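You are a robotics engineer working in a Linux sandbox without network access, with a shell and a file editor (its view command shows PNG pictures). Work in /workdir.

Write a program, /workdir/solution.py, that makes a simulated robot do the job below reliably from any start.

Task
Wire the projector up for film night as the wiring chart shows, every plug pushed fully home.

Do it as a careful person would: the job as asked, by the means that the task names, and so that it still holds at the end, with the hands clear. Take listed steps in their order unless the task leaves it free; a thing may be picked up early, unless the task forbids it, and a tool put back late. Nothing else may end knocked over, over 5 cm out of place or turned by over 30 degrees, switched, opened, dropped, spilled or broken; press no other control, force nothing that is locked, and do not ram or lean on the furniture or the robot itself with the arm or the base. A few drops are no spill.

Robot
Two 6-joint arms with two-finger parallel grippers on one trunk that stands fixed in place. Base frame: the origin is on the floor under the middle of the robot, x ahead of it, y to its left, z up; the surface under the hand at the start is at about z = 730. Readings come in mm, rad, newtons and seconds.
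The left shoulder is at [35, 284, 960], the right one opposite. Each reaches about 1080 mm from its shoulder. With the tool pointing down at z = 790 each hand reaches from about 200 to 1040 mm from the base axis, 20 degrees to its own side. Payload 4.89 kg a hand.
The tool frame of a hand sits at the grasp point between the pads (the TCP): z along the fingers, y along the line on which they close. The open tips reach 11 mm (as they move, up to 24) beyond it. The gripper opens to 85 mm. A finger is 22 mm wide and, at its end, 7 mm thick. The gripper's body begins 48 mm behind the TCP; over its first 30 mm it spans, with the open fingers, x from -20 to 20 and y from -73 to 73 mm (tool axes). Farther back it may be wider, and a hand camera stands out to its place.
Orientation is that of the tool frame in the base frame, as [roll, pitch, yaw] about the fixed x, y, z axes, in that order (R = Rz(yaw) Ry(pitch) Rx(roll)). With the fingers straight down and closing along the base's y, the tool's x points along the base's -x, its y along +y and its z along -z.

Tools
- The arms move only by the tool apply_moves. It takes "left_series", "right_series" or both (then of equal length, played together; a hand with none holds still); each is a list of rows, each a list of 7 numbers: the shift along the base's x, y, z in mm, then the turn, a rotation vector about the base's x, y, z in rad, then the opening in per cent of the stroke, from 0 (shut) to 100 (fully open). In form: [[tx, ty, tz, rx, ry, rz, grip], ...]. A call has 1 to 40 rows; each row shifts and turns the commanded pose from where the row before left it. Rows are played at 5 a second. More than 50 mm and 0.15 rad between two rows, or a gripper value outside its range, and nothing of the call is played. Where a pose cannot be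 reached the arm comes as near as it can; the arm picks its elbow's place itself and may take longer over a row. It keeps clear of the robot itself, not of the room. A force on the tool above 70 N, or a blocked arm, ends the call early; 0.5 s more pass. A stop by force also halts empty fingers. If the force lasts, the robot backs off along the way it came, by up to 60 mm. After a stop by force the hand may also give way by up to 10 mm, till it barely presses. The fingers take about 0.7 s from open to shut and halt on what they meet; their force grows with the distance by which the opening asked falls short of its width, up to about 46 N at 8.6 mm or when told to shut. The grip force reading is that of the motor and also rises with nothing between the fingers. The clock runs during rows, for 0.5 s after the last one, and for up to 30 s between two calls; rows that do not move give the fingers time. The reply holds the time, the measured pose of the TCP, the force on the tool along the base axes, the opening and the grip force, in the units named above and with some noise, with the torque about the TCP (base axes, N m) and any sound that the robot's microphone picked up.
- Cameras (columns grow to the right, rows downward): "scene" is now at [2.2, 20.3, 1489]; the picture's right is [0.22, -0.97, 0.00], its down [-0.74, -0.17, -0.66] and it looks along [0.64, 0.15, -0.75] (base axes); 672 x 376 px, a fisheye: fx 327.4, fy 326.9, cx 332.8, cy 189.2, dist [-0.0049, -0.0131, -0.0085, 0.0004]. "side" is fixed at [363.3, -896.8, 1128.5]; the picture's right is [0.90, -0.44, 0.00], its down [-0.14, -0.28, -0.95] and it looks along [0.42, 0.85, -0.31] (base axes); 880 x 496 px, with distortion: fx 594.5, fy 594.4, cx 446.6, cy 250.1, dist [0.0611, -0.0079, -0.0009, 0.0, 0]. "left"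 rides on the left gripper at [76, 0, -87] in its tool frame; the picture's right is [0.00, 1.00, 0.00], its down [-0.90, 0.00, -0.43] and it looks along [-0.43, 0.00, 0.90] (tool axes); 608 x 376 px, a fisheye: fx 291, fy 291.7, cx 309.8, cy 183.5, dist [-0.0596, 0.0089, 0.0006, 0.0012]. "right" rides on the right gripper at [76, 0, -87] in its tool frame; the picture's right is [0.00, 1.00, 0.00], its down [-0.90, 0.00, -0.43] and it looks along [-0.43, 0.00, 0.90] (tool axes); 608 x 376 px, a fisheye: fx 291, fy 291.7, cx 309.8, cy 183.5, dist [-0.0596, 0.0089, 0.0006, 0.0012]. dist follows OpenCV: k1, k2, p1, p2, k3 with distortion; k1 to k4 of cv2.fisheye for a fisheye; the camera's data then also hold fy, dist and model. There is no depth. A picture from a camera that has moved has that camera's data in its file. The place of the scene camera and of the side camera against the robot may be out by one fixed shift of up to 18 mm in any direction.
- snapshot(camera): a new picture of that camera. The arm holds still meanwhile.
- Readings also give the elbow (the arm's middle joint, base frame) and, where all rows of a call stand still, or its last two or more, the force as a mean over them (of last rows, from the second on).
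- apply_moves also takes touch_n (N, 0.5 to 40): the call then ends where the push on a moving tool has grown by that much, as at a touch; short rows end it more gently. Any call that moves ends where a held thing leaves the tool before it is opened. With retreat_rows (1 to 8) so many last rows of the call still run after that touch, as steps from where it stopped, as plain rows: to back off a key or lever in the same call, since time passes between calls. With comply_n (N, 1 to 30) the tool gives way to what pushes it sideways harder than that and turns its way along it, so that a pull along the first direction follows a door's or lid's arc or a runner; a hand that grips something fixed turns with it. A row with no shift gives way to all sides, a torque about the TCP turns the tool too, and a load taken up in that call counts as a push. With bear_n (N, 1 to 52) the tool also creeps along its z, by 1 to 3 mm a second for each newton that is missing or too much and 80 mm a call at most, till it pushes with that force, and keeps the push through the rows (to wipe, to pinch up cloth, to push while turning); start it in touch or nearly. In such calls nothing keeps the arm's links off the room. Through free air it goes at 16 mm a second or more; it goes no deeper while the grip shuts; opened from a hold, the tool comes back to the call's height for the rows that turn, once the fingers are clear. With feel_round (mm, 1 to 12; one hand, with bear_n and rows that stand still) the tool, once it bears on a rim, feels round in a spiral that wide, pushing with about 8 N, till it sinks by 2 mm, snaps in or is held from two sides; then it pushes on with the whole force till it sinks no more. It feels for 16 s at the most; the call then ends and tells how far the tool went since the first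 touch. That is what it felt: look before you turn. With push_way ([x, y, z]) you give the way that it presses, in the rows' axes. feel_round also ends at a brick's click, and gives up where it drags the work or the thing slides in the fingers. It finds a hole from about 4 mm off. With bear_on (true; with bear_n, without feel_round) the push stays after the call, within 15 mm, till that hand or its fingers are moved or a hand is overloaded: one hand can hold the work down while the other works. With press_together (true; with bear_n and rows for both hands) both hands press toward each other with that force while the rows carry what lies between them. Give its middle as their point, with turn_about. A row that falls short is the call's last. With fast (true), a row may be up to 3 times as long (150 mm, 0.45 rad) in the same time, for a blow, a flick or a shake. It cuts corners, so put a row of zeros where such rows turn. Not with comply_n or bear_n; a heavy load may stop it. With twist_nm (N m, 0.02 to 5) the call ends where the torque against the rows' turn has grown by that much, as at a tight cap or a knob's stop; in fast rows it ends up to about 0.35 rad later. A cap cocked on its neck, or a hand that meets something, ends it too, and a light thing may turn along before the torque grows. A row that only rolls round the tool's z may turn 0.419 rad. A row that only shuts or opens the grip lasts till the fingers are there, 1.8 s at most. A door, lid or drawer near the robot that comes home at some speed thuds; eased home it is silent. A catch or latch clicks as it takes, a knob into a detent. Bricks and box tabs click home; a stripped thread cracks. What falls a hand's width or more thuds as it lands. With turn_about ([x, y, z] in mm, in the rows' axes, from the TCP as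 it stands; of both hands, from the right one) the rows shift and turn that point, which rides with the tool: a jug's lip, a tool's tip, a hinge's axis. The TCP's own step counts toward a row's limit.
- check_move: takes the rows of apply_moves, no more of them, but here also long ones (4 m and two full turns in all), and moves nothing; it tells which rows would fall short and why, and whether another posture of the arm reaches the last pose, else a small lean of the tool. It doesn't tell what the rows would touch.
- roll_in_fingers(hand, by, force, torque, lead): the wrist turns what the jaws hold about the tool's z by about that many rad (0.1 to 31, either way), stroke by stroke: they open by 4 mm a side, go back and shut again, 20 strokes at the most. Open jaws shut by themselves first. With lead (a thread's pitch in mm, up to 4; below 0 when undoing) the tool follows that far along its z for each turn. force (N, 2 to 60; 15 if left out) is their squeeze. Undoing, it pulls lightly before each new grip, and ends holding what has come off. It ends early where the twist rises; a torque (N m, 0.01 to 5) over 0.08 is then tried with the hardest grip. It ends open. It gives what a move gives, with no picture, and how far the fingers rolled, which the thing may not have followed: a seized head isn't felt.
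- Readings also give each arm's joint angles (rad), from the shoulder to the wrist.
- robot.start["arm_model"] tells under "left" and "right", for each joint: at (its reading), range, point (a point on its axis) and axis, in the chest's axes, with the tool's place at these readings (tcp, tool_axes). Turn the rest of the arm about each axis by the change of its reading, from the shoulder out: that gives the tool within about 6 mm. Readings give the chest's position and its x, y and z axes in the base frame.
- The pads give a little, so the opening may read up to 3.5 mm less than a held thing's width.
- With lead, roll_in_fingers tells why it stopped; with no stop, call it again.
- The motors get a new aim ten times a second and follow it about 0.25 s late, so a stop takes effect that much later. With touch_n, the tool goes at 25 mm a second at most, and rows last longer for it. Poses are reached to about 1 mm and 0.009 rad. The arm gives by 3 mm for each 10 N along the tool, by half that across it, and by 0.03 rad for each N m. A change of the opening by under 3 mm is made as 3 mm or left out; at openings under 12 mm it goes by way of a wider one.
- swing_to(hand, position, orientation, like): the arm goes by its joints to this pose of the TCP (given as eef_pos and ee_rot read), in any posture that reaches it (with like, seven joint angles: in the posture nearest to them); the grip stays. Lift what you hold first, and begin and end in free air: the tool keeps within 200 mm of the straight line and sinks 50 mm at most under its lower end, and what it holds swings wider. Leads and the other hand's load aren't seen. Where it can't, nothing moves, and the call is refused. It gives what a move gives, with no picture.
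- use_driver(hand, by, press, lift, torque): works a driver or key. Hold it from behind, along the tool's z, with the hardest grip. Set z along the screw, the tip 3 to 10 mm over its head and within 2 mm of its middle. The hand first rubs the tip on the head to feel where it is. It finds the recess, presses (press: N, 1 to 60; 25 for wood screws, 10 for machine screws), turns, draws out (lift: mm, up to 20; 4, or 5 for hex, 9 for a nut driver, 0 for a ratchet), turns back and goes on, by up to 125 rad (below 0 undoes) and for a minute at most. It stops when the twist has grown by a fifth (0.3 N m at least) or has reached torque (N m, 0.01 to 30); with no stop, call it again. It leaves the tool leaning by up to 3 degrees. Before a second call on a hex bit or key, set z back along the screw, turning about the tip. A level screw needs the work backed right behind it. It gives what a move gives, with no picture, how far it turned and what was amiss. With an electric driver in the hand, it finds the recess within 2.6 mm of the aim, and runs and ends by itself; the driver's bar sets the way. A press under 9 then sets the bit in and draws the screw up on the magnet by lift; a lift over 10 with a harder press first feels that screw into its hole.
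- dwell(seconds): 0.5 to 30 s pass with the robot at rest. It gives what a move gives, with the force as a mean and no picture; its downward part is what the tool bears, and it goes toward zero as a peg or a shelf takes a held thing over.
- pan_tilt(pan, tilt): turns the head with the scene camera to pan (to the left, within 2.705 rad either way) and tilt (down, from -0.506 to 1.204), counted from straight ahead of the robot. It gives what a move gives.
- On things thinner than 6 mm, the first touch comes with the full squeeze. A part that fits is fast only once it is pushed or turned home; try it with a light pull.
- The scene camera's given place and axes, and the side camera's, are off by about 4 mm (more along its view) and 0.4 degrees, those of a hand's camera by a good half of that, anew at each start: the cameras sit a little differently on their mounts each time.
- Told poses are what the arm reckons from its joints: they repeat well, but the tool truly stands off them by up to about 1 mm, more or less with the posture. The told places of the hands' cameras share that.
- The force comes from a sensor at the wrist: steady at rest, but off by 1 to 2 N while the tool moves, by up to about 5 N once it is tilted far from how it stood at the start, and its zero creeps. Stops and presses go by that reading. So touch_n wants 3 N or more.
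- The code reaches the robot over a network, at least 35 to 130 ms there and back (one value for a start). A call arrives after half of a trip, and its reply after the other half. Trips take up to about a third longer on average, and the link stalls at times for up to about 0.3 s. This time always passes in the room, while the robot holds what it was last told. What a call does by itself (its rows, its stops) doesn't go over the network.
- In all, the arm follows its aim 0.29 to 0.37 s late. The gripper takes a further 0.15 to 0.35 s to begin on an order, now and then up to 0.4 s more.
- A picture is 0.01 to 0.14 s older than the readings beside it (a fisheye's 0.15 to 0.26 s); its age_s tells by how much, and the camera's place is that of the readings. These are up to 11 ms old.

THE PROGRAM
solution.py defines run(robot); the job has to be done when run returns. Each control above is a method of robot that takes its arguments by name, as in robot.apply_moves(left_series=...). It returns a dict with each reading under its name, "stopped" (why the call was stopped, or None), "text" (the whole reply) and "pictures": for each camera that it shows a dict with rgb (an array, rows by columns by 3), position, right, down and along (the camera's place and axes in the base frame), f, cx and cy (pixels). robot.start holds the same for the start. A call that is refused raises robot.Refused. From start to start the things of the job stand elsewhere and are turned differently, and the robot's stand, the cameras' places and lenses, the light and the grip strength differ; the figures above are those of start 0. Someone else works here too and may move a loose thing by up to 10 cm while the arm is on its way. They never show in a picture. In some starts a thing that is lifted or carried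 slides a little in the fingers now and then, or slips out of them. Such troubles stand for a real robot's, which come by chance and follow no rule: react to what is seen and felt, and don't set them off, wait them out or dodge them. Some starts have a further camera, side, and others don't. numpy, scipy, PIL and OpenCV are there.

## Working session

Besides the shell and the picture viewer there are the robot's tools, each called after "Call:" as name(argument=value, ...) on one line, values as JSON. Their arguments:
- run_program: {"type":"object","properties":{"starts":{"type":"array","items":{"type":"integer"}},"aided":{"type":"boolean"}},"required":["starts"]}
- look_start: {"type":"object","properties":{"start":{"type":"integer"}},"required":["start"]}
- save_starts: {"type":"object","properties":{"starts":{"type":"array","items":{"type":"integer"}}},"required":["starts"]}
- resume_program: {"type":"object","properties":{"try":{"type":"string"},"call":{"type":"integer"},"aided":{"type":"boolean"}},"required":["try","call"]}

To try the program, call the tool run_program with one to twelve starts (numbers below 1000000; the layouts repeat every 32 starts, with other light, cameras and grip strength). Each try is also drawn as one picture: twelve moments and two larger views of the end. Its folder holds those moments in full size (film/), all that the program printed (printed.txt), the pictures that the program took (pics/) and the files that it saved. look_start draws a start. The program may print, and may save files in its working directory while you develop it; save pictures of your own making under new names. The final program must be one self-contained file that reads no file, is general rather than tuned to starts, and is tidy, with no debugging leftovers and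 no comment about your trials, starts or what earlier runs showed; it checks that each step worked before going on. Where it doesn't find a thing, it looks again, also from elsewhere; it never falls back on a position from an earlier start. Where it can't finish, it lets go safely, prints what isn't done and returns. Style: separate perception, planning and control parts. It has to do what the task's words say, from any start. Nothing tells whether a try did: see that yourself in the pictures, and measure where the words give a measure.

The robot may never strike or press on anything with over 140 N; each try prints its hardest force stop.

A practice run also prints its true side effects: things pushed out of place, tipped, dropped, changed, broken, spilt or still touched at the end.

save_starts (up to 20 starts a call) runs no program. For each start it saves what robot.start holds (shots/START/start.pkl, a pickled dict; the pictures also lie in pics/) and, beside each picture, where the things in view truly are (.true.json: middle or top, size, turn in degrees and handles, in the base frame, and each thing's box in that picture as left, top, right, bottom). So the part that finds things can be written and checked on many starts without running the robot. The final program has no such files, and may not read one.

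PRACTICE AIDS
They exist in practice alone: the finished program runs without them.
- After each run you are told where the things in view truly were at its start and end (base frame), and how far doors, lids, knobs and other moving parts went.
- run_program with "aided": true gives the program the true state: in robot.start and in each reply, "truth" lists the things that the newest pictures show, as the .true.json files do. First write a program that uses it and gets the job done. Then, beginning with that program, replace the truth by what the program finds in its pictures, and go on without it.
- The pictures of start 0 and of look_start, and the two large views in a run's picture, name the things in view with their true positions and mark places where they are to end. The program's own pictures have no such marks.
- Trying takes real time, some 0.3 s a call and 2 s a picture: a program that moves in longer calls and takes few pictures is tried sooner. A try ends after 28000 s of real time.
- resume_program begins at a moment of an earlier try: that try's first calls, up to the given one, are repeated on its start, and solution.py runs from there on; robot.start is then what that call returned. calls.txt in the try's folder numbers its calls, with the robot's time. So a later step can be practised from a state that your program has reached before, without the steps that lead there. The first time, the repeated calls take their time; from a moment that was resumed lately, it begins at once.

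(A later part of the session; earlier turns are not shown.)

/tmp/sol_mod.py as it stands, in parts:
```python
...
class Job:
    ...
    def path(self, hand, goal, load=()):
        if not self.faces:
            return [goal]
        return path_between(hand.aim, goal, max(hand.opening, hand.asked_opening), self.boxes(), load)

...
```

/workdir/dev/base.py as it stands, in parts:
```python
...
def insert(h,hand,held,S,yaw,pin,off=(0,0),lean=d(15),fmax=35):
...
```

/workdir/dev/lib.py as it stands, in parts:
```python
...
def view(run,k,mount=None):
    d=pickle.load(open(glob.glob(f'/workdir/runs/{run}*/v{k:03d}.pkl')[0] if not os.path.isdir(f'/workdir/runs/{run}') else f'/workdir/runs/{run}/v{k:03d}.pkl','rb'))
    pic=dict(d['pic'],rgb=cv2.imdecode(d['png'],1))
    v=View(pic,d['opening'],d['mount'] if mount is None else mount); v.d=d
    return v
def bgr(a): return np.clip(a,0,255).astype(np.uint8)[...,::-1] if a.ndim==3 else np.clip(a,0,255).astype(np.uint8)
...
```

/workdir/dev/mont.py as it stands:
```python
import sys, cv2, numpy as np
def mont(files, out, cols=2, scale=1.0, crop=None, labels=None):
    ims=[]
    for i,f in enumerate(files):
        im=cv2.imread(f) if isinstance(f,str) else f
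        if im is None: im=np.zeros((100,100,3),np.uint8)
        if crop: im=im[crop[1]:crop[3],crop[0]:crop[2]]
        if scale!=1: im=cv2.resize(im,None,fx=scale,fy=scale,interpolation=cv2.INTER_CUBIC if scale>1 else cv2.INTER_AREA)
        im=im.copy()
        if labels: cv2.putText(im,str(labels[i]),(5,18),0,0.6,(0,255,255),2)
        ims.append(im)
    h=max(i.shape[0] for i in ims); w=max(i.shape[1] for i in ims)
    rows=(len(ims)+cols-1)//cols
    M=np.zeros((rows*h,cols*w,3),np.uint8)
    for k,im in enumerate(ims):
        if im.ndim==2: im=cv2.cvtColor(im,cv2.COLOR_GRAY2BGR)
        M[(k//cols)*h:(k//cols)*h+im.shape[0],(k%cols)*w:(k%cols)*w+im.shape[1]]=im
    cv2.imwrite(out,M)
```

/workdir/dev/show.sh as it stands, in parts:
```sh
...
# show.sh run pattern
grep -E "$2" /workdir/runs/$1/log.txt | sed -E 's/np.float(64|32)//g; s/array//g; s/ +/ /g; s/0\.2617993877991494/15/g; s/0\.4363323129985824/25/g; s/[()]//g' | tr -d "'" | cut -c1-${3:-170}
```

View /workdir/view/a.png

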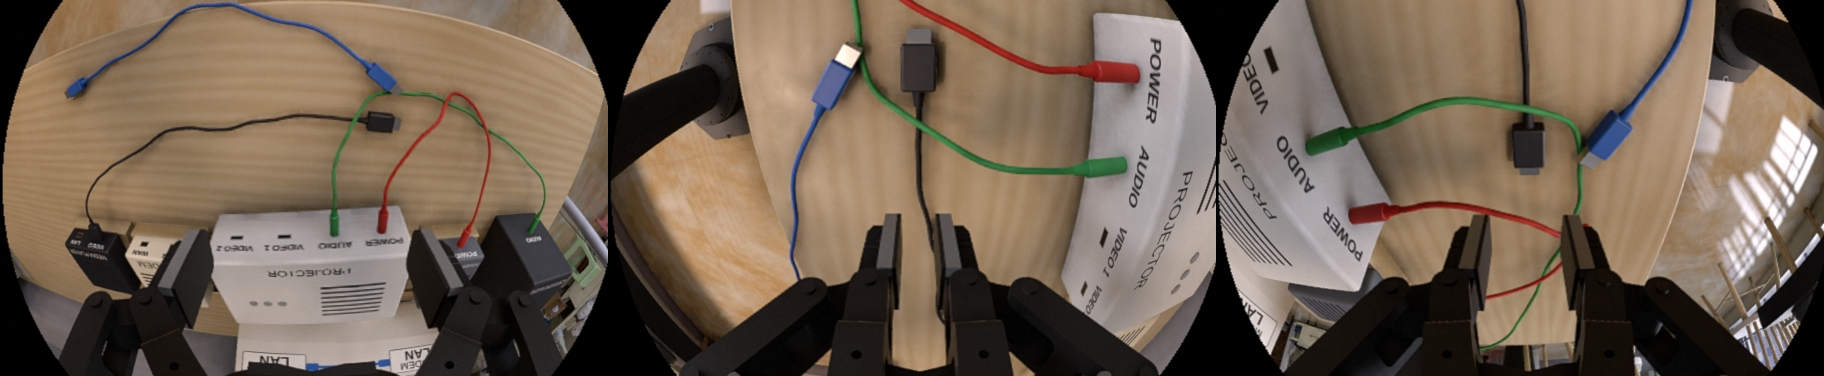

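```bash
cd /workdir; ex(){ n=$(grep -n "TRY $2" runs/$1/log.txt | head -1 | cut -d: -f1); sed -n "$((n-32)),$((n+75))p" runs/$1/log.txt | grep -E 'snap (l|r)|close|gripped|socket|    in|RESULT|refit' | sed -E 's/np.float(64|32)//g; s/array//g; s/ +/ /g' | cut -c1-140 | awk '!/^ in/ || (++k%2==0)'; }; ex 009_start4 "red ('POWER SUPPLY"; echo; ex 009_start6 "green"
```

```text
#358 snap left view 104
 close [(([727.8 , 325.45]), 84, 0.92)] [('TRUE', ([730., 325., 736.]), 83, 90)]
 gripped 11.6 [0.08 0.51 0.87]
#365 snap left view 105
#368 snap left view 106
#370 snap left view 107
 socket (([876.44, 156.41, 781.5 ]), ([-1.58, -0.03, 0.05]), (-0.8), 0.92)
#372 snap left view 108
#374 snap left view 109
 in [-1.71 -0.01 0.12] [-0.4 0.09 0.5 ] []
 in [0.49 0.13 0.22] [-0.2 -0. 0.4] []
 in [2.69 0.16 0.12] [-0.1 -0.1 0.4] []
 in [ 3.84 0.17 -0. ] [-2.8 -0.04 0.7 ] []
 in [3.8 0.14 0.15] [-10.11 0.86 2.2 ] []
 in [3.82 0.14 0.21] [-16.83 1.66 3.1 ] []
 in [ 3.81 -0.06 0.68] [-23.13 2.27 4.4 ] []
 in [ 4.27 0.09 -0.54] [-24.83 1.95 3.6 ] []
 in [ 5.37 -0.09 -1.98] [-27.44 2.41 1.8 ] []
 in [ 7.08 0.03 -3.21] [-28.94 2.29 -0.2 ] []
 in [ 8.76 -0.06 -4.51] [-30.14 2.57 -2.1 ] []
 in [10.42 -0.13 -5.13] [-30.44 2.57 -3. ] []
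 in [12.12 -0.11 -5.73] [-30.64 2.77 -3.3 ] []
 in [13.48 -0.09 -6.34] [-31.24 2.76 -4.8 ] []
#405 snap left view 110
 RESULT red ('POWER SUPPLY', 'POWER') left [ 3.76 -0.32 -5.15] [-17.03 2.06 -5.1 ] []
#410 snap left view 111
#412 snap left view 112
#413 snap right view 113
#415 snap right view 114
 refit PROJECTOR (([0.44, 0.2 , 0.74]), (0.4), 0.64)
 refit LOUDSPEAKER (([1.1 , 0.08, 0.43]), (-0.1), 0.91)
 refit POWER SUPPLY None
 refit MODEM (([ 0.21, -1.43, -0.97]), (2.3), 0.87)
 refit MEDIA PLAYER (([ 4.1 , -1.22, -1.23]), (0.2), 0.82)

#264 snap left view 81
 close [(([669.2 , 286.34]), 88, 0.7)] [('TRUE', ([666.14, 287. , 735. ]), 94, 90)]
 gripped 10.8 [ 0.38 -0.13 0.17]
#271 snap left view 82
#274 snap left view 83
#276 snap left view 84
 socket (([873.42, 288.94, 780.96]), ([ 0.69, 0.12, -0.49]), (6.1), 0.9)
#278 snap left view 85
#280 snap left view 86
 in [-1.82 -0.87 -0.07] [ 0.75 -0.48 -0.4 ] []
 in [-0.08 -0.55 0.03] [ 1.09 -0.12 0. ] []
 in [ 2.06 -0.28 -0.27] [ 0.33 -0.64 0.2 ] []
 in [ 3.3 -0.76 -0.22] [-2.4 0.15 0.5 ] []
 in [ 4.42 -0.41 -0.23] [-5.45 -1.13 1.3 ] []
 in [ 6.69 -0.46 -0.14] [-5.07 -0.37 0.3 ] []
 in [ 7.32 -0.49 0.03] [-10.22 0.38 1.3 ] []
 in [ 7.56 -0.54 0.11] [-13.06 1.08 1.6 ] []
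 in [ 9.68 -0.82 -0.31] [-14.66 -0.76 0.9 ] []
 in [11.85 -1.23 -0.41] [-15.23 -0.4 1. ] []
 in [13.06 0.04 -0.52] [-15.75 2.27 0.1 ] []
 in [13.04 0.05 -0.47] [-21.55 3.49 1.5 ] []
 in [13.7 0.26 -0.79] [-24.77 4.44 2. ] []
 in [14.83 0.37 -1.02] [-27.64 5.85 2.8 ] []
 in [17.16 0.53 -1.42] [-27.85 5.77 2.3 ] []
#313 snap left view 87
 RESULT green ('LOUDSPEAKER', 'AUDIO') left [ 3.15 0.51 -1.55] [-16.33 4.35 0.5 ] []
#318 snap left view 88
#320 snap left view 89
#321 snap right view 90
#323 snap right view 91
 refit PROJECTOR (([-0.38, 0.36, 1.34]), (-0.0), 0.88)
```

```bash
cd /workdir; cat > /tmp/a.py <<'E'
import sys,time; sys.path.insert(0,'/workdir/dev')
from lib import *
ims=[]
for run,ks in (('009_start4',(105,108,109,110,111)),('009_start6',(82,85,86,87,88))):
  for k in ks:
    v=view(run,k); ims.append(bgr(255*(v.rgb/255)**0.7)[150:330,245:365] if k not in (111,88) else bgr(v.rgb)[120:300,245:365])
    for t in v.d['truth']:
        if t['name']==('red' if run[-1]=='4' else 'green')+' plug' and t['centre'][1]>120 or t['name']=='loudspeaker' and run[-1]=='6':
            print(run,k,t['name'],t['centre'],t['yaw'],t['tilt'],t['foot_top_z'],(np.array(t['centre'])-v.d['place'])@v.d['axes'])
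mont(ims,'view/a.png',cols=5,scale=2.6)
E
python /tmp/a.py
```

```text
009_start4 105 red plug [728.0, 325.0, 736.0] -6.0 90 [727.0, 744.0] [-1.8  -0.25 22.12]
009_start4 108 red plug [782.0, 158.0, 783.0] -93.0 93 [774.0, 793.0] [-2.4   0.21 21.78]
009_start4 109 red plug [844.0, 156.0, 784.0] -97.0 96 [773.0, 795.0] [-2.99 -0.68 20.8 ]
009_start4 110 red plug [857.0, 156.0, 777.0] -111.0 111 [761.0, 794.0] [ 5.19 -0.58 19.12]
009_start4 111 red plug [859.0, 162.0, 736.0] -96.0 90 [728.0, 745.0] [ 30.5    4.96 142.04]
009_start6 82 green plug [671.0, 289.0, 735.0] -2.0 90 [730.0, 741.0] [-4.98 -1.32 23.34]
009_start6 82 loudspeaker [955.0, 293.0, 806.0] -87.0 0 [730.0, 883.0] [ -38.03 -284.86  -41.68]
009_start6 85 green plug [783.0, 279.0, 782.0] -83.0 90 [776.0, 788.0] [-6.21  0.44 23.31]
009_start6 85 loudspeaker [955.0, 293.0, 806.0] -87.0 0 [730.0, 883.0] [-178.83   -4.64   46.36]
009_start6 86 green plug [840.0, 285.0, 782.0] -83.0 90 [776.0, 788.0] [-5.9   0.38 22.92]
009_start6 86 loudspeaker [955.0, 293.0, 806.0] -87.0 0 [730.0, 883.0] [-123.3    -4.36   30.62]
009_start6 87 green plug [861.0, 288.0, 782.0] -84.0 91 [775.0, 788.0] [-2.22 -0.15 20.61]
009_start6 87 loudspeaker [958.0, 294.0, 806.0] -87.0 0 [730.0, 883.0] [-102.24   -4.31   20.26]
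009_start6 88 green plug [861.0, 289.0, 782.0] -85.0 91 [775.0, 788.0] [ 11.94   2.07 100.06]
009_start6 88 loudspeaker [958.0, 294.0, 806.0] -87.0 0 [730.0, 883.0] [-87.96  -2.89 102.31]
```

View /workdir/view/a.png

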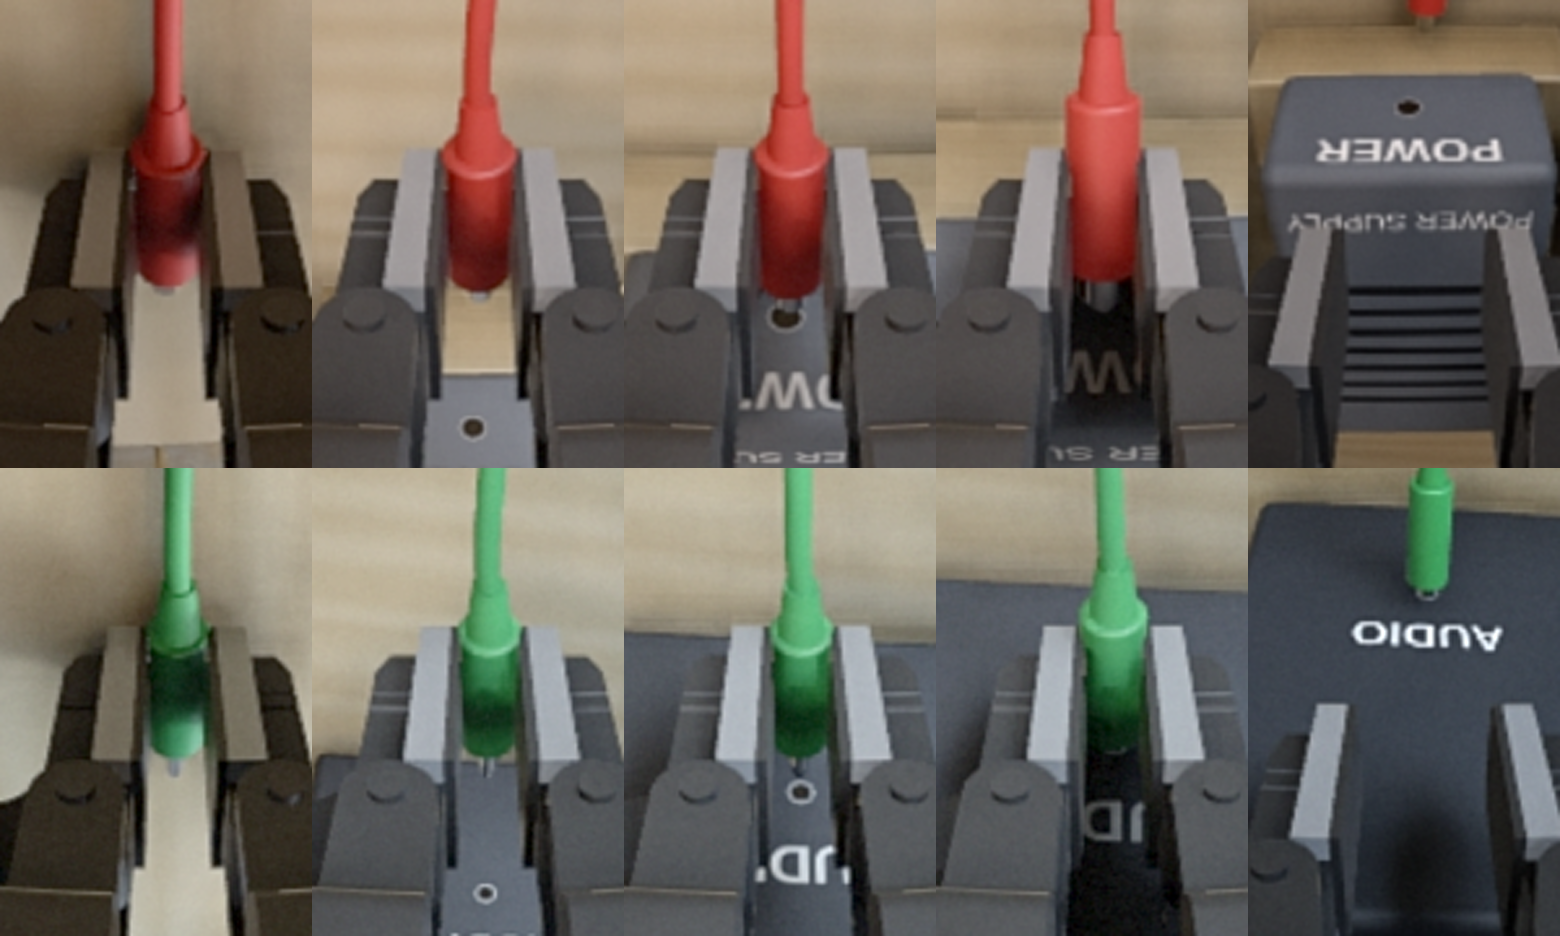

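```bash
cd /workdir; ls; wc -l parts/*.py; cat parts/10_model.py parts/20_cameras.py
```

```text
__pycache__
dev
parts
pics
runs
shots
solution.py
start0
view
  250 parts/10_model.py
   75 parts/20_cameras.py
  166 parts/30_sockets.py
  113 parts/40_plugs.py
   40 parts/50_reach.py
  199 parts/60_grasps.py
  113 parts/70_control.py
  295 parts/80_job.py
 1251 total
"""Wires the projector up as the wiring chart shows.

Lengths are in mm, forces in N and angles in rad; places are in the robot's base frame.
A heading is an angle about the upright axis, counted from the base's x.
"""
from collections import Counter
from dataclasses import dataclass, replace
from functools import lru_cache

import cv2
import numpy as np
from scipy import ndimage
from scipy.optimize import least_squares
from scipy.spatial import cKDTree
from scipy.spatial.transform import Rotation

# =============================================================================
# What the things and the robot look like
# =============================================================================

HANDS = ("left", "right")
UP = np.array([0.0, 0.0, 1.0])
TABLE_Z, TABLE_EDGE_X = 730.0, 585.0


@dataclass(frozen=True)
class PlugShape:
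    """A plug in its own frame: the origin in the middle of its body, x toward the pin."""
    width: float
    height: float
    pin: float
    round: bool
    socket: str


PLUGS = {
    "red": PlugShape(12.0, 12.0, 10.0, True, "POWER"),
    "green": PlugShape(11.0, 11.0, 14.0, True, "AUDIO"),
    "black": PlugShape(21.0, 12.0, 9.0, False, "VIDEO"),
    "blue": PlugShape(16.0, 14.0, 13.0, False, "LAN"),
}
HALF_BODY = 15.0
BOOT_END = -25.0
LEAD_WIDTH = 4.0


@dataclass(frozen=True)
class DeviceShape:
    """A device seen from its front. Sockets are given by their place to the right of the middle."""
    sockets: tuple
    light_print: bool
    width: float
    depth: float
    height: float
    plinth: bool


DEVICES = {
    "PROJECTOR": DeviceShape((("POWER", -89.5), ("AUDIO", -30.8), ("VIDEO 1", 29.6), ("VIDEO 2", 89.7)),
                             False, 250, 171, 93, False),
    "LOUDSPEAKER": DeviceShape((("AUDIO", 0.0),), True, 110, 159, 153, False),
    "POWER SUPPLY": DeviceShape((("POWER", 0.0),), True, 74, 135, 80, True),
    "MODEM": DeviceShape((("LAN", -25.5), ("WAN", 25.5)), False, 106, 125, 79, True),
    "MEDIA PLAYER": DeviceShape((("VIDEO", -27.0), ("LAN", 27.0)), True, 112, 120, 77, True),
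}
SOCKET_HEIGHT = 52.0
PLINTH_HEIGHT, PLINTH_SIDE, PLINTH_FRONT = 34.0, 12.0, 5.0
SOCKET_HOLES = {"POWER": (5.8, 5.8), "AUDIO": (3.9, 3.9), "VIDEO": (14.3, 4.9),
                "LAN": (12.1, 8.5), "WAN": (12.1, 8.5)}
SOCKET_RIM = 1.0
LABEL_EM, LABEL_RISE = 12.2, 17.5

# Bold sans capitals: the advance and the strokes' corners, in hundredths of an em.
GLYPHS = {
    "A": (72, "8,-3 35,69 37,69 64,-3; 19,23 53,23"),
    "C": (72, "63,52 54,62 39,65 23,61 13,48 11,34 13,21 23,8 39,4 54,8 64,19"),
    "D": (72, "14,-3 14,72; 14,63 36,63 51,58 59,47 61,34 59,22 51,10 37,6 14,6"),
    "E": (67, "14,-3 14,72; 14,63 56,63; 14,35 53,35; 14,6 58,6"),
    "I": (28, "14,-3 14,72"),
    "J": (56, "22,63 41,63; 41,72 41,20 37,8 26,4 15,8 9,17"),
    "K": (72, "14,-3 14,72; 62,72 16,29; 34,42 66,-3"),
    "L": (61, "14,-3 14,72; 14,6 53,6"),
    "M": (83, "13,-3 13,69 17,69 41,2 43,2 67,69 70,69 70,-3"),
    "N": (72, "13,-3 13,69 16,69 56,0 59,0 59,72"),
    "O": (78, "39,65 23,61 14,50 11,34 14,19 23,8 39,4 55,8 64,19 67,34 64,50 55,61 39,65"),
    "P": (67, "14,-3 14,72; 14,63 40,63 52,58 56,47 52,35 40,30 14,30"),
    "R": (72, "14,-3 14,72; 14,63 44,63 56,58 60,48 56,37 44,32 14,32; 42,32 63,-3"),
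    "S": (67, "54,54 47,62 33,65 19,62 13,51 19,41 47,31 56,20 50,8 34,4 18,7 10,17"),
    "T": (61, "6,63 55,63; 30,63 30,-3"),
    "U": (72, "13,72 13,25 18,10 36,4 53,10 59,25 59,72"),
    "V": (67, "7,72 32,0 35,0 60,72"),
    "W": (94, "7,72 24,0 27,0 46,69 48,69 67,0 70,0 87,72"),
    "Y": (67, "8,72 33,28 59,72; 33,28 33,-3"),
    "1": (56, "11,51 29,64; 30,72 30,-3; 11,5 48,5"),
    "2": (56, "11,52 17,62 28,65 40,61 44,51 38,38 18,22 10,8; 9,6 47,6"),
    " ": (28, ""),
}
CAP_HEIGHT, STROKE = 69, 14

FINGER_WIDTH, FINGER_THICKNESS, FINGER_REACH, FULL_OPENING = 22.0, 7.0, 24.0, 85.0
CAMERA_IN_TOOL = np.array([76.0, 0.0, -87.0])
CAMERA_TILT = np.radians(25.5)


# =============================================================================
# Geometry
# =============================================================================

def ahead(heading):
    return np.array([np.cos(heading), np.sin(heading), 0.0])


def rightward(heading):
    return np.array([np.sin(heading), -np.cos(heading), 0.0])


def heading_of(vector):
    return np.arctan2(vector[1], vector[0])


def wrapped(angle):
    return (angle + np.pi) % (2 * np.pi) - np.pi


def turned(heading, pitch=0.0):
    """The frame whose x points along the heading, raised by pitch."""
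    return Rotation.from_euler("yz", [-pitch, heading]).as_matrix()


def tool_axes(heading, lean):
    """Fingers down and leaning toward the heading, with the camera behind them."""
    return turned(heading, lean) @ np.diag([-1.0, 1.0, -1.0])


def grid(centre, right, down, width, height, step):
    """Points of a flat patch, as rows by columns by 3."""
    across, along = ((np.arange(n) - (n - 1) / 2) * step
                     for n in (round(width / step), round(height / step)))
    return centre + across[None, :, None] * right + along[:, None, None] * down


def ramp(value, none, full):
    return np.clip((value - none) / (full - none), 0.0, 1.0)


@dataclass(frozen=True)
class Pose:
    """Where a hand's grasp point is, which way the hand faces and how far its fingers lean that way."""
    place: np.ndarray
    heading: float
    lean: float

    @property
    def axes(self):
        return tool_axes(self.heading, self.lean)

    def shifted(self, shift):
        return replace(self, place=self.place + shift)

    def toward(self, other, part):
        return Pose(self.place + part * (other.place - self.place),
                    self.heading + part * (other.heading - self.heading),
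                    self.lean + part * (other.lean - self.lean))


def pose_of(place, axes):
    heading = wrapped(heading_of(axes[:, 1]) - np.pi / 2)
    return Pose(place, heading, np.arctan2(axes[:, 2] @ ahead(heading), -axes[2, 2]))


@dataclass(frozen=True)
class Box:
    """An upright box, between two corners in the frame of an origin and a heading."""
    origin: np.ndarray
    heading: float
    low: tuple
    high: tuple

    def local(self, points):
        return (points - self.origin) @ turned(self.heading)

    def distance(self, points):
        local = self.local(points)
        beyond = np.maximum(np.array(self.low) - local, local - np.array(self.high))
        return np.linalg.norm(np.maximum(beyond, 0), axis=-1) + np.minimum(beyond.max(axis=-1), 0)

    def hides(self, eye, points, margin):
        start = self.local(eye)
        way = self.local(points) - start + 1e-9
        first, second = (np.array(self.low) - margin - start) / way, (np.array(self.high) + margin - start) / way
        enters, leaves = np.minimum(first, second).max(axis=-1), np.maximum(first, second).min(axis=-1)
        return (enters < leaves) & (enters < 1) & (leaves > 0)


@dataclass
class Face:
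    """A device's front: its middle at socket height, and the heading into the device."""
    name: str
    middle: np.ndarray
    heading: float
    score: float = 0.0

    @property
    def shape(self):
        return DEVICES[self.name]

    def point(self, right, up=0.0):
        return self.middle + right * rightward(self.heading) + up * UP

    def socket(self, label):
        return self.point(dict(self.shape.sockets)[label])

    def seated(self, label, colour, depth_left=0.0):
        """The plug in that socket, with so much of its way still to go."""
        return Plug(colour, self.socket(label) - (HALF_BODY + depth_left) * ahead(self.heading), self.heading)

    def boxes(self):
        shape, foot = self.shape, np.array([*self.middle[:2], TABLE_Z])
        half = shape.width / 2
        boxes = [Box(foot, self.heading, (0, -half, -10), (shape.depth, half, shape.height))]
        if shape.plinth:
            half += PLINTH_SIDE
            boxes.append(Box(foot, self.heading, (-PLINTH_FRONT, -half, -10), (shape.depth, half, PLINTH_HEIGHT)))
        return boxes


@dataclass
class Plug:
    colour: str
    middle: np.ndarray
    heading: float
    pitch: float = 0.0
    score: float = 0.0
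    lead: tuple = ()

    @property
    def shape(self):
        return PLUGS[self.colour]

    @property
    def axes(self):
        return turned(self.heading, self.pitch)

    def point(self, along):
        return self.middle + along * self.axes[:, 0]


    def box(self):
        across, up = self.shape.width / 2, self.shape.height / 2
        return Box(self.middle, self.heading, (BOOT_END, -across, -up), (HALF_BODY + self.shape.pin, across, up))

# =============================================================================
# Perception: pictures
# =============================================================================

class View:
    """A picture of a hand's fisheye camera, whose mount is off by a shift and a turn."""

    def __init__(self, picture, opening, mount=np.zeros(6)):
        self.rgb = np.asarray(picture["rgb"], np.float32)
        self.grey = self.rgb.mean(axis=2)
        self.focus = np.array([picture["f"], picture["fy"]], float)
        self.centre = np.array([picture["cx"], picture["cy"]], float)
        self.lens = np.array(picture["dist"][:4], float)
        u, _, v = np.linalg.svd(np.array([picture[k] for k in ("right", "down", "along")], float))
        self.told_axes = u @ v
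        self.told_place = np.array(picture["position"], float)
        self.clear = self._clear_of_gripper(opening)
        self.set_mount(mount)

    def set_mount(self, mount):
        self.place = self.told_place + mount[:3] @ self.told_axes
        self.axes = Rotation.from_rotvec(mount[3:]).as_matrix() @ self.told_axes

    def _clear_of_gripper(self, opening):
        rows, columns = np.indices(self.grey.shape)
        aside, below = np.abs(columns - self.centre[0]), rows - self.centre[1]
        inner = 1.15 * opening - 18
        tip = 14 + 18 * (opening / FULL_OPENING) ** 2
        finger = (below > tip) & (aside > inner) & (aside < inner + 56 + 0.5 * (below - tip))
        links = (below > 78) & (aside > inner) & (aside < inner + 150 + 1.2 * (below - 78))
        return ~(finger | links | (below > 155) | (np.hypot(aside, below) > 292))

    def project(self, points):
        local = (points - self.place) @ self.axes.T
        radius = np.hypot(local[..., 0], local[..., 1]) + 1e-9
        angle = np.arctan2(radius, local[..., 2])
        bent = angle * np.polyval([*self.lens[::-1], 1.0], np.minimum(angle, 1.4) ** 2)
        return local[..., :2] * (bent / radius)[..., None] * self.focus + self.centre

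    def sample(self, image, points):
        """The image's values at the points, and whether each of them is in view."""
        pixels = self.project(points).astype(np.float32)
        seen = cv2.remap(self.clear.astype(np.uint8), pixels, None, cv2.INTER_NEAREST) > 0
        return cv2.remap(image, pixels, None, cv2.INTER_LINEAR), seen


def best_match(image, template):
    """The template's best correlation, and where: from the image's middle, in pixels."""
    scores = cv2.matchTemplate(image, template, cv2.TM_CCOEFF_NORMED)
    row, column = np.unravel_index(np.argmax(scores), scores.shape)

    def vertex(line, k):
        if not 0 < k < len(line) - 1:
            return k
        return k + 0.5 * (line[k + 1] - line[k - 1]) / (2 * line[k] - line[k + 1] - line[k - 1] + 1e-9)

    place = np.array([vertex(scores[row], column), vertex(scores[:, column], row)])
    return scores[row, column], place - (np.array(scores.shape[::-1]) - 1) / 2


@lru_cache(maxsize=None)
def lettering(text, stroke=STROKE):
    """The text's ink at 100 pixels an em."""
    ink = np.zeros((CAP_HEIGHT + 1, sum(GLYPHS[letter][0] for letter in text)), np.uint8)
    left = 0
    for letter in text:
        advance, strokes = GLYPHS[letter]
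        for line in filter(None, strokes.split(";")):
            corners = np.array([corner.split(",") for corner in line.split()], int)
            corners = (corners * [1, -1] + [left, CAP_HEIGHT]).astype(np.int32)
            cv2.polylines(ink, [corners], False, 1, stroke - 1)
        left += advance
    return ink.astype(np.float32)
```

```bash
cd /workdir; cat parts/30_sockets.py parts/40_plugs.py
```

```text
# =============================================================================
# Perception: devices and their sockets
# =============================================================================

FINE = 0.125


@dataclass(frozen=True)
class Mark:
    """A part of a socket's drawing: its middle from the socket's, and its size."""
    right: float
    up: float
    width: float
    height: float


def label_width(label):
    return lettering(label).shape[1] * LABEL_EM / 100


def whole_mark(label):
    return Mark(0.0, 8.0, 2 * round(label_width(label) / 2) + 4.0, 32.0)


def hole_mark(label):
    width, height = SOCKET_HOLES[label.split()[0]]
    return Mark(0.0, 0.0, 2 * round(width / 2) + 8.0, 2 * round(height / 2) + 8.0)


def fine_marks(label):
    half = round(label_width(label) / 2) + 2.0
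    return [hole_mark(label)] + [Mark(side * half / 2, LABEL_RISE, half, 12.0) for side in (-1, 1)]


@lru_cache(maxsize=None)
def socket_drawing(label, light_print, mark, step):
    """How the mark looks from straight ahead: brighter than the case above 0, darker below."""
    points = grid(np.array([mark.right, mark.up]), np.array([1, 0]), np.array([0, -1]),
                  mark.width, mark.height, FINE)
    right, up = points[..., 0], points[..., 1]
    ink = lettering(label)
    scale = 100 / LABEL_EM
    text = ndimage.map_coordinates(ink, [(LABEL_RISE - up) * scale + (ink.shape[0] - 1) / 2,
                                         right * scale + (ink.shape[1] - 1) / 2], order=1)
    width, height = SOCKET_HOLES[label.split()[0]]
    if width == height:
        outside = np.hypot(right, up) - width / 2
    else:
        outside = np.maximum(np.abs(right) - width / 2, np.abs(up) - height / 2)
    print_tone, rim_tone, hole_tone = (1.0, 0.4, -0.2) if light_print else (-1.0, -0.45, -1.1)
    drawing = np.select([outside < 0, outside < SOCKET_RIM], [hole_tone, rim_tone], text * print_tone)
    drawing = cv2.GaussianBlur(drawing.astype(np.float32), (0, 0), max(0.5, 0.7 * step) / FINE)
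    return cv2.resize(drawing, (round(mark.width / step), round(mark.height / step)),
                      interpolation=cv2.INTER_AREA)


@dataclass
class Sighting:
    """Where a view shows a point of a face."""
    view: View
    right: float
    up: float
    pixel: np.ndarray
    score: float


def sight_mark(view, face, label, mark, radius, step=0.5):
    """Looks for a mark within the radius of where the face's pose puts it."""
    right = dict(face.shape.sockets)[label] + mark.right
    points = grid(face.point(right, mark.up), rightward(face.heading), -UP,
                  mark.width + 2 * radius, mark.height + 2 * radius, step)
    patch, seen = view.sample(view.grey, points)
    margin = round(radius / step)
    if seen[margin:-margin, margin:-margin].mean() < 0.85:
        return None
    patch[~seen] = np.median(patch[seen])
    score, shift = best_match(patch, socket_drawing(label, face.shape.light_print, mark, step))
    found = face.point(right + shift[0] * step, mark.up - shift[1] * step)
    return Sighting(view, right, mark.up, view.project(found), score)


def sight_face(views, face, radius, fine):
    sightings = [sight_mark(view, face, label, mark, radius)
                 for view in views for label, _ in face.shape.sockets
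                 for mark in (fine_marks(label) if fine else [whole_mark(label)])]
    return [s for s in sightings if s]


def solve_face(sightings, face, with_mount=False):
    """The pose, and if asked the camera's mount, that explain the sightings best."""
    views = {s.view for s in sightings}

    def posed(x):
        return replace(face, middle=x[:3].copy(), heading=x[3])

    def misfit(x):
        trial = posed(x)
        priors = [(x[2] - TABLE_Z - SOCKET_HEIGHT) / (3.0 if with_mount else 0.8), (x[3] - face.heading) / 0.15]
        if with_mount:
            for view in views:
                view.set_mount(x[4:])
            priors += [*(x[4:7] / 2.5), *(x[7:] / 0.005)]
        errors = [(s.view.project(trial.point(s.right, s.up)) - s.pixel) / 0.3 for s in sightings]
        return np.concatenate([np.ravel(errors), priors])

    first = np.r_[face.middle, face.heading, np.zeros(6 if with_mount else 0)]
    scale = np.array([1, 1, 1, 0.01, 1, 1, 1, 0.005, 0.005, 0.005])[:len(first)]
    best = least_squares(misfit, first, loss="soft_l1", x_scale=scale).x
    misfit(best)
    return posed(best), best[4:]


def fit_face(views, face, with_mount=False):
    """Sharpens a face's pose. Gives it with its score, or None; and the camera's mount."""
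    mount = None
    for radius, fine, least in ((12, False, 0.5), (4, False, 0.55), (2, True, 0.65), (2, True, 0.65)):
        sightings = [s for s in sight_face(views, face, radius, fine) if s.score > least]
        if len(sightings) < (2 if fine else 1):
            return None, None
        face, mount = solve_face(sightings, face, with_mount)
    per_socket = {}
    for s in sight_face(views, face, 1, False):
        per_socket[s.right] = max(per_socket.get(s.right, 0.0), s.score)
    if 2 * len(per_socket) < len(face.shape.sockets) or not per_socket:
        return None, None
    return replace(face, score=float(np.mean(list(per_socket.values())))), mount


def guess_faces(view, names):
    """Sweeps upright strips at socket height through the view; gives the likeliest poses by device."""
    step, length = 1.0, 560
    distances = np.arange(110.0, 400.0, 2.0)
    band = whole_mark("POWER")
    rows, band_z = round(band.height / step), TABLE_Z + SOCKET_HEIGHT + band.up
    guesses = {name: [] for name in names}
    for heading in np.radians(np.arange(-36, 37, 9)):
        right, into = rightward(heading), ahead(heading)
        foot = np.array([*view.place[:2], band_z])
        strips = np.concatenate([grid(foot + d * into, right, -UP, length, band.height, step) for d in distances])
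        image, seen = view.sample(view.grey, strips)
        image[~seen] = np.median(image)
        for name in names:
            shape = DEVICES[name]
            for label, place in shape.sockets[:2]:
                drawing = socket_drawing(label, shape.light_print, whole_mark(label), step)
                scores = cv2.matchTemplate(image, drawing, cv2.TM_CCOEFF_NORMED)[::rows]
                k, column = np.unravel_index(np.argmax(scores), scores.shape)
                aside = (column - (scores.shape[1] - 1) / 2) * step
                middle = foot + distances[k] * into + (aside - place) * right - band.up * UP
                guesses[name].append(Face(name, middle, heading, scores[k, column]))
    return guesses


def find_faces(views, names):
    """The fronts of those of the named devices that the views show."""
    guesses = [guess_faces(view, names) for view in views]
    faces = {}
    for name in names:
        likeliest = sorted((g for by_name in guesses for g in by_name[name]), key=lambda g: -g.score)[:4]
        fitted = [face for face, _ in (fit_face(views, g) for g in likeliest) if face]
        best = max(fitted, key=lambda face: face.score, default=None)
        if best and best.score > 0.62:
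            faces[name] = best
    return faces


# =============================================================================
# Perception: plugs and leads on the table
# =============================================================================

WORK_AREA = (np.array([TABLE_EDGE_X, -700.0]), np.array([1000.0, 560.0]))
MAP_Z = TABLE_Z + 6.0


def colour_shares(rgb, wood):
    """For each lead's colour, how much each pixel looks like it, from 0 to 1."""
    tone = rgb / wood
    red, green, blue = np.moveaxis(tone / (tone.mean(axis=-1, keepdims=True) + 0.08), -1, 0)
    hues = {"red": ramp(red - green, 0.1, 0.65),
            "green": ramp(green - np.maximum(red, blue), 0.02, 0.3),
            "blue": ramp(blue - green, 0.3, 0.75)}
    darkness = ramp(tone.min(axis=-1), 0.85, 0.4)
    shares = {colour: np.maximum(hue, ramp(hue, 0.1, 0.5) * darkness) for colour, hue in hues.items()}
    shares["black"] = ramp(tone.max(axis=-1), 0.75, 0.45) * ramp(np.maximum.reduce(list(hues.values())), 0.7, 0.3)
    return {colour: share.astype(np.float32) for colour, share in shares.items()}


class TableMap:
    """What one view shows of the table round a centre, as seen from straight above."""

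    def __init__(self, view, faces, seated, centre, radius, step):
        self.view, self.step = view, step
        self.low = np.maximum(centre[:2] - radius, WORK_AREA[0])
        high = np.minimum(centre[:2] + radius, WORK_AREA[1])
        xs, ys = (np.arange(a, b, step) for a, b in zip(self.low, high))
        self.points = np.stack(np.broadcast_arrays(xs[:, None], ys[None, :], MAP_Z), axis=-1)
        rgb, self.seen = view.sample(view.rgb, self.points)
        for box in [box for face in faces for box in face.boxes()] + [plug.box() for plug in seated]:
            self.seen &= ~box.hides(view.place, self.points, 4.0)
        self.seen &= self.points[..., 0] < max(face.middle[0] for face in faces) + 10
        rgb[~self.seen] = np.median(rgb[self.seen], axis=0) if self.seen.any() else 128
        wood = cv2.medianBlur(rgb.astype(np.uint8), 2 * round(30 / step) + 1).astype(np.float32) + 1
        self.shares = colour_shares(rgb, wood)

    def at(self, image, places):
        cells = np.moveaxis((places[..., :2] - self.low) / self.step, -1, 0)
        return ndimage.map_coordinates(image, cells, order=1, output=np.float32)

    def _probes(self, shape, middle, heading):
        """Places that a plug lying so would cover or leave bare, with weights that add up to its score."""
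        slant = np.abs((middle - self.view.place) @ turned(heading))
        slant = slant / slant[2]
        length = HALF_BODY + shape.height / 2 * slant[0] * (0.7 if shape.round else 1.0)
        width = shape.width / 2 * np.hypot(1, slant[1]) if shape.round else (shape.width + shape.height * slant[1]) / 2
        lengthwise, crosswise = np.linspace(-0.8, 0.8, 7) * length, np.linspace(-0.6, 0.6, 3) * width
        nose = length + 2.5 if shape.round else length + shape.pin + 2.5
        groups = [
            (0.55, [(x, y) for x in lengthwise for y in (1.5 - width, 0, width - 1.5)]),
            (0.20, [(x, y) for x in (2 - length, length - 2) for y in crosswise]),
            (0.25, [(BOOT_END - x, 0) for x in (-3, 0, 3, 6, 9)]),
            (-0.50, [(x, y) for x in lengthwise for y in (-width - 2, width + 2)]),
            (-0.25, [(nose, y) for y in crosswise]),
            (-1.00, [(nose + 5, y) for y in np.arange(-10, 11, 2.5)]),
            (-0.25, [(-length - x, y * max(width - 1.5, 5.5)) for x in (2.5, 5, 9) for y in (-1, 1)]),
        ]
        offsets = np.array([place for _, places in groups for place in places])
        weights = np.array([weight / len(places) for weight, places in groups for _ in places])
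        return offsets @ turned(heading)[:2, :2].T, weights

    def _best_pose(self, colour, middle, headings, reach, step):
        line = np.arange(-reach, reach + step / 2, step)
        middles = middle[:2] + np.stack(np.meshgrid(line, line), axis=-1).reshape(-1, 2)
        best = None
        for heading in headings:
            offsets, weights = self._probes(PLUGS[colour], middle, heading)
            scores = self.at(self.shares[colour], middles[:, None] + offsets) @ weights
            if best is None or scores.max() > best.score:
                place = np.array([*middles[np.argmax(scores)], TABLE_Z + PLUGS[colour].height / 2])
                best = Plug(colour, place, wrapped(heading), score=float(scores.max()))
        return best

    def plugs(self, colour):
        """The loose plugs of that colour, the clearest first."""
        bulk = cv2.GaussianBlur(self.shares[colour], (0, 0), 4.5 / self.step)
        peaks = (bulk == ndimage.maximum_filter(bulk, round(24 / self.step))) & (bulk > 0.4)
        found = []
        for peak in self.points[peaks][np.argsort(-bulk[peaks])[:6]]:
            plug = self._best_pose(colour, peak, np.radians(np.arange(0, 360, 10)), 10.0, 2.0)
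            plug = self._best_pose(colour, plug.middle, plug.heading + np.radians(np.arange(-8, 9, 2)), 2.5, 0.5)
            found.append(replace(plug, lead=tuple(self.lead_from(plug, 150.0))))
        return distinct(found)

    def covered(self, colour):
        """The places that things of that colour cover."""
        return self.points[self.shares[colour] > 0.5][:, :2]

    def lead_from(self, plug, length):
        """Points of the plug's lead, followed from the boot on for that length at most."""
        place, heading, points = plug.point(BOOT_END), plug.heading + np.pi, []
        while 6.0 * len(points) < length:
            headings = heading + np.radians(np.arange(-40, 41, 5))
            ways = np.stack([np.cos(headings), np.sin(headings), 0 * headings], axis=-1)
            rays = place + ways[:, None] * np.arange(3.0, 16.0, 3.0)[:, None]
            scores = self.at(self.shares[plug.colour], rays).mean(axis=1) - 0.1 * np.abs(headings - heading)
            if scores.max() < 0.25:
                break
            place, heading = place + 6.0 * ways[np.argmax(scores)], headings[np.argmax(scores)]
            points.append(place)
        return points


def distinct(plugs, least=0.5):
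    """Of plugs that were found at the same place, the clearest."""
    kept = []
    for plug in sorted(plugs, key=lambda p: -p.score):
        if plug.score > least and all(np.linalg.norm(plug.middle - other.middle) > 15 for other in kept):
            kept.append(plug)
    return kept
```

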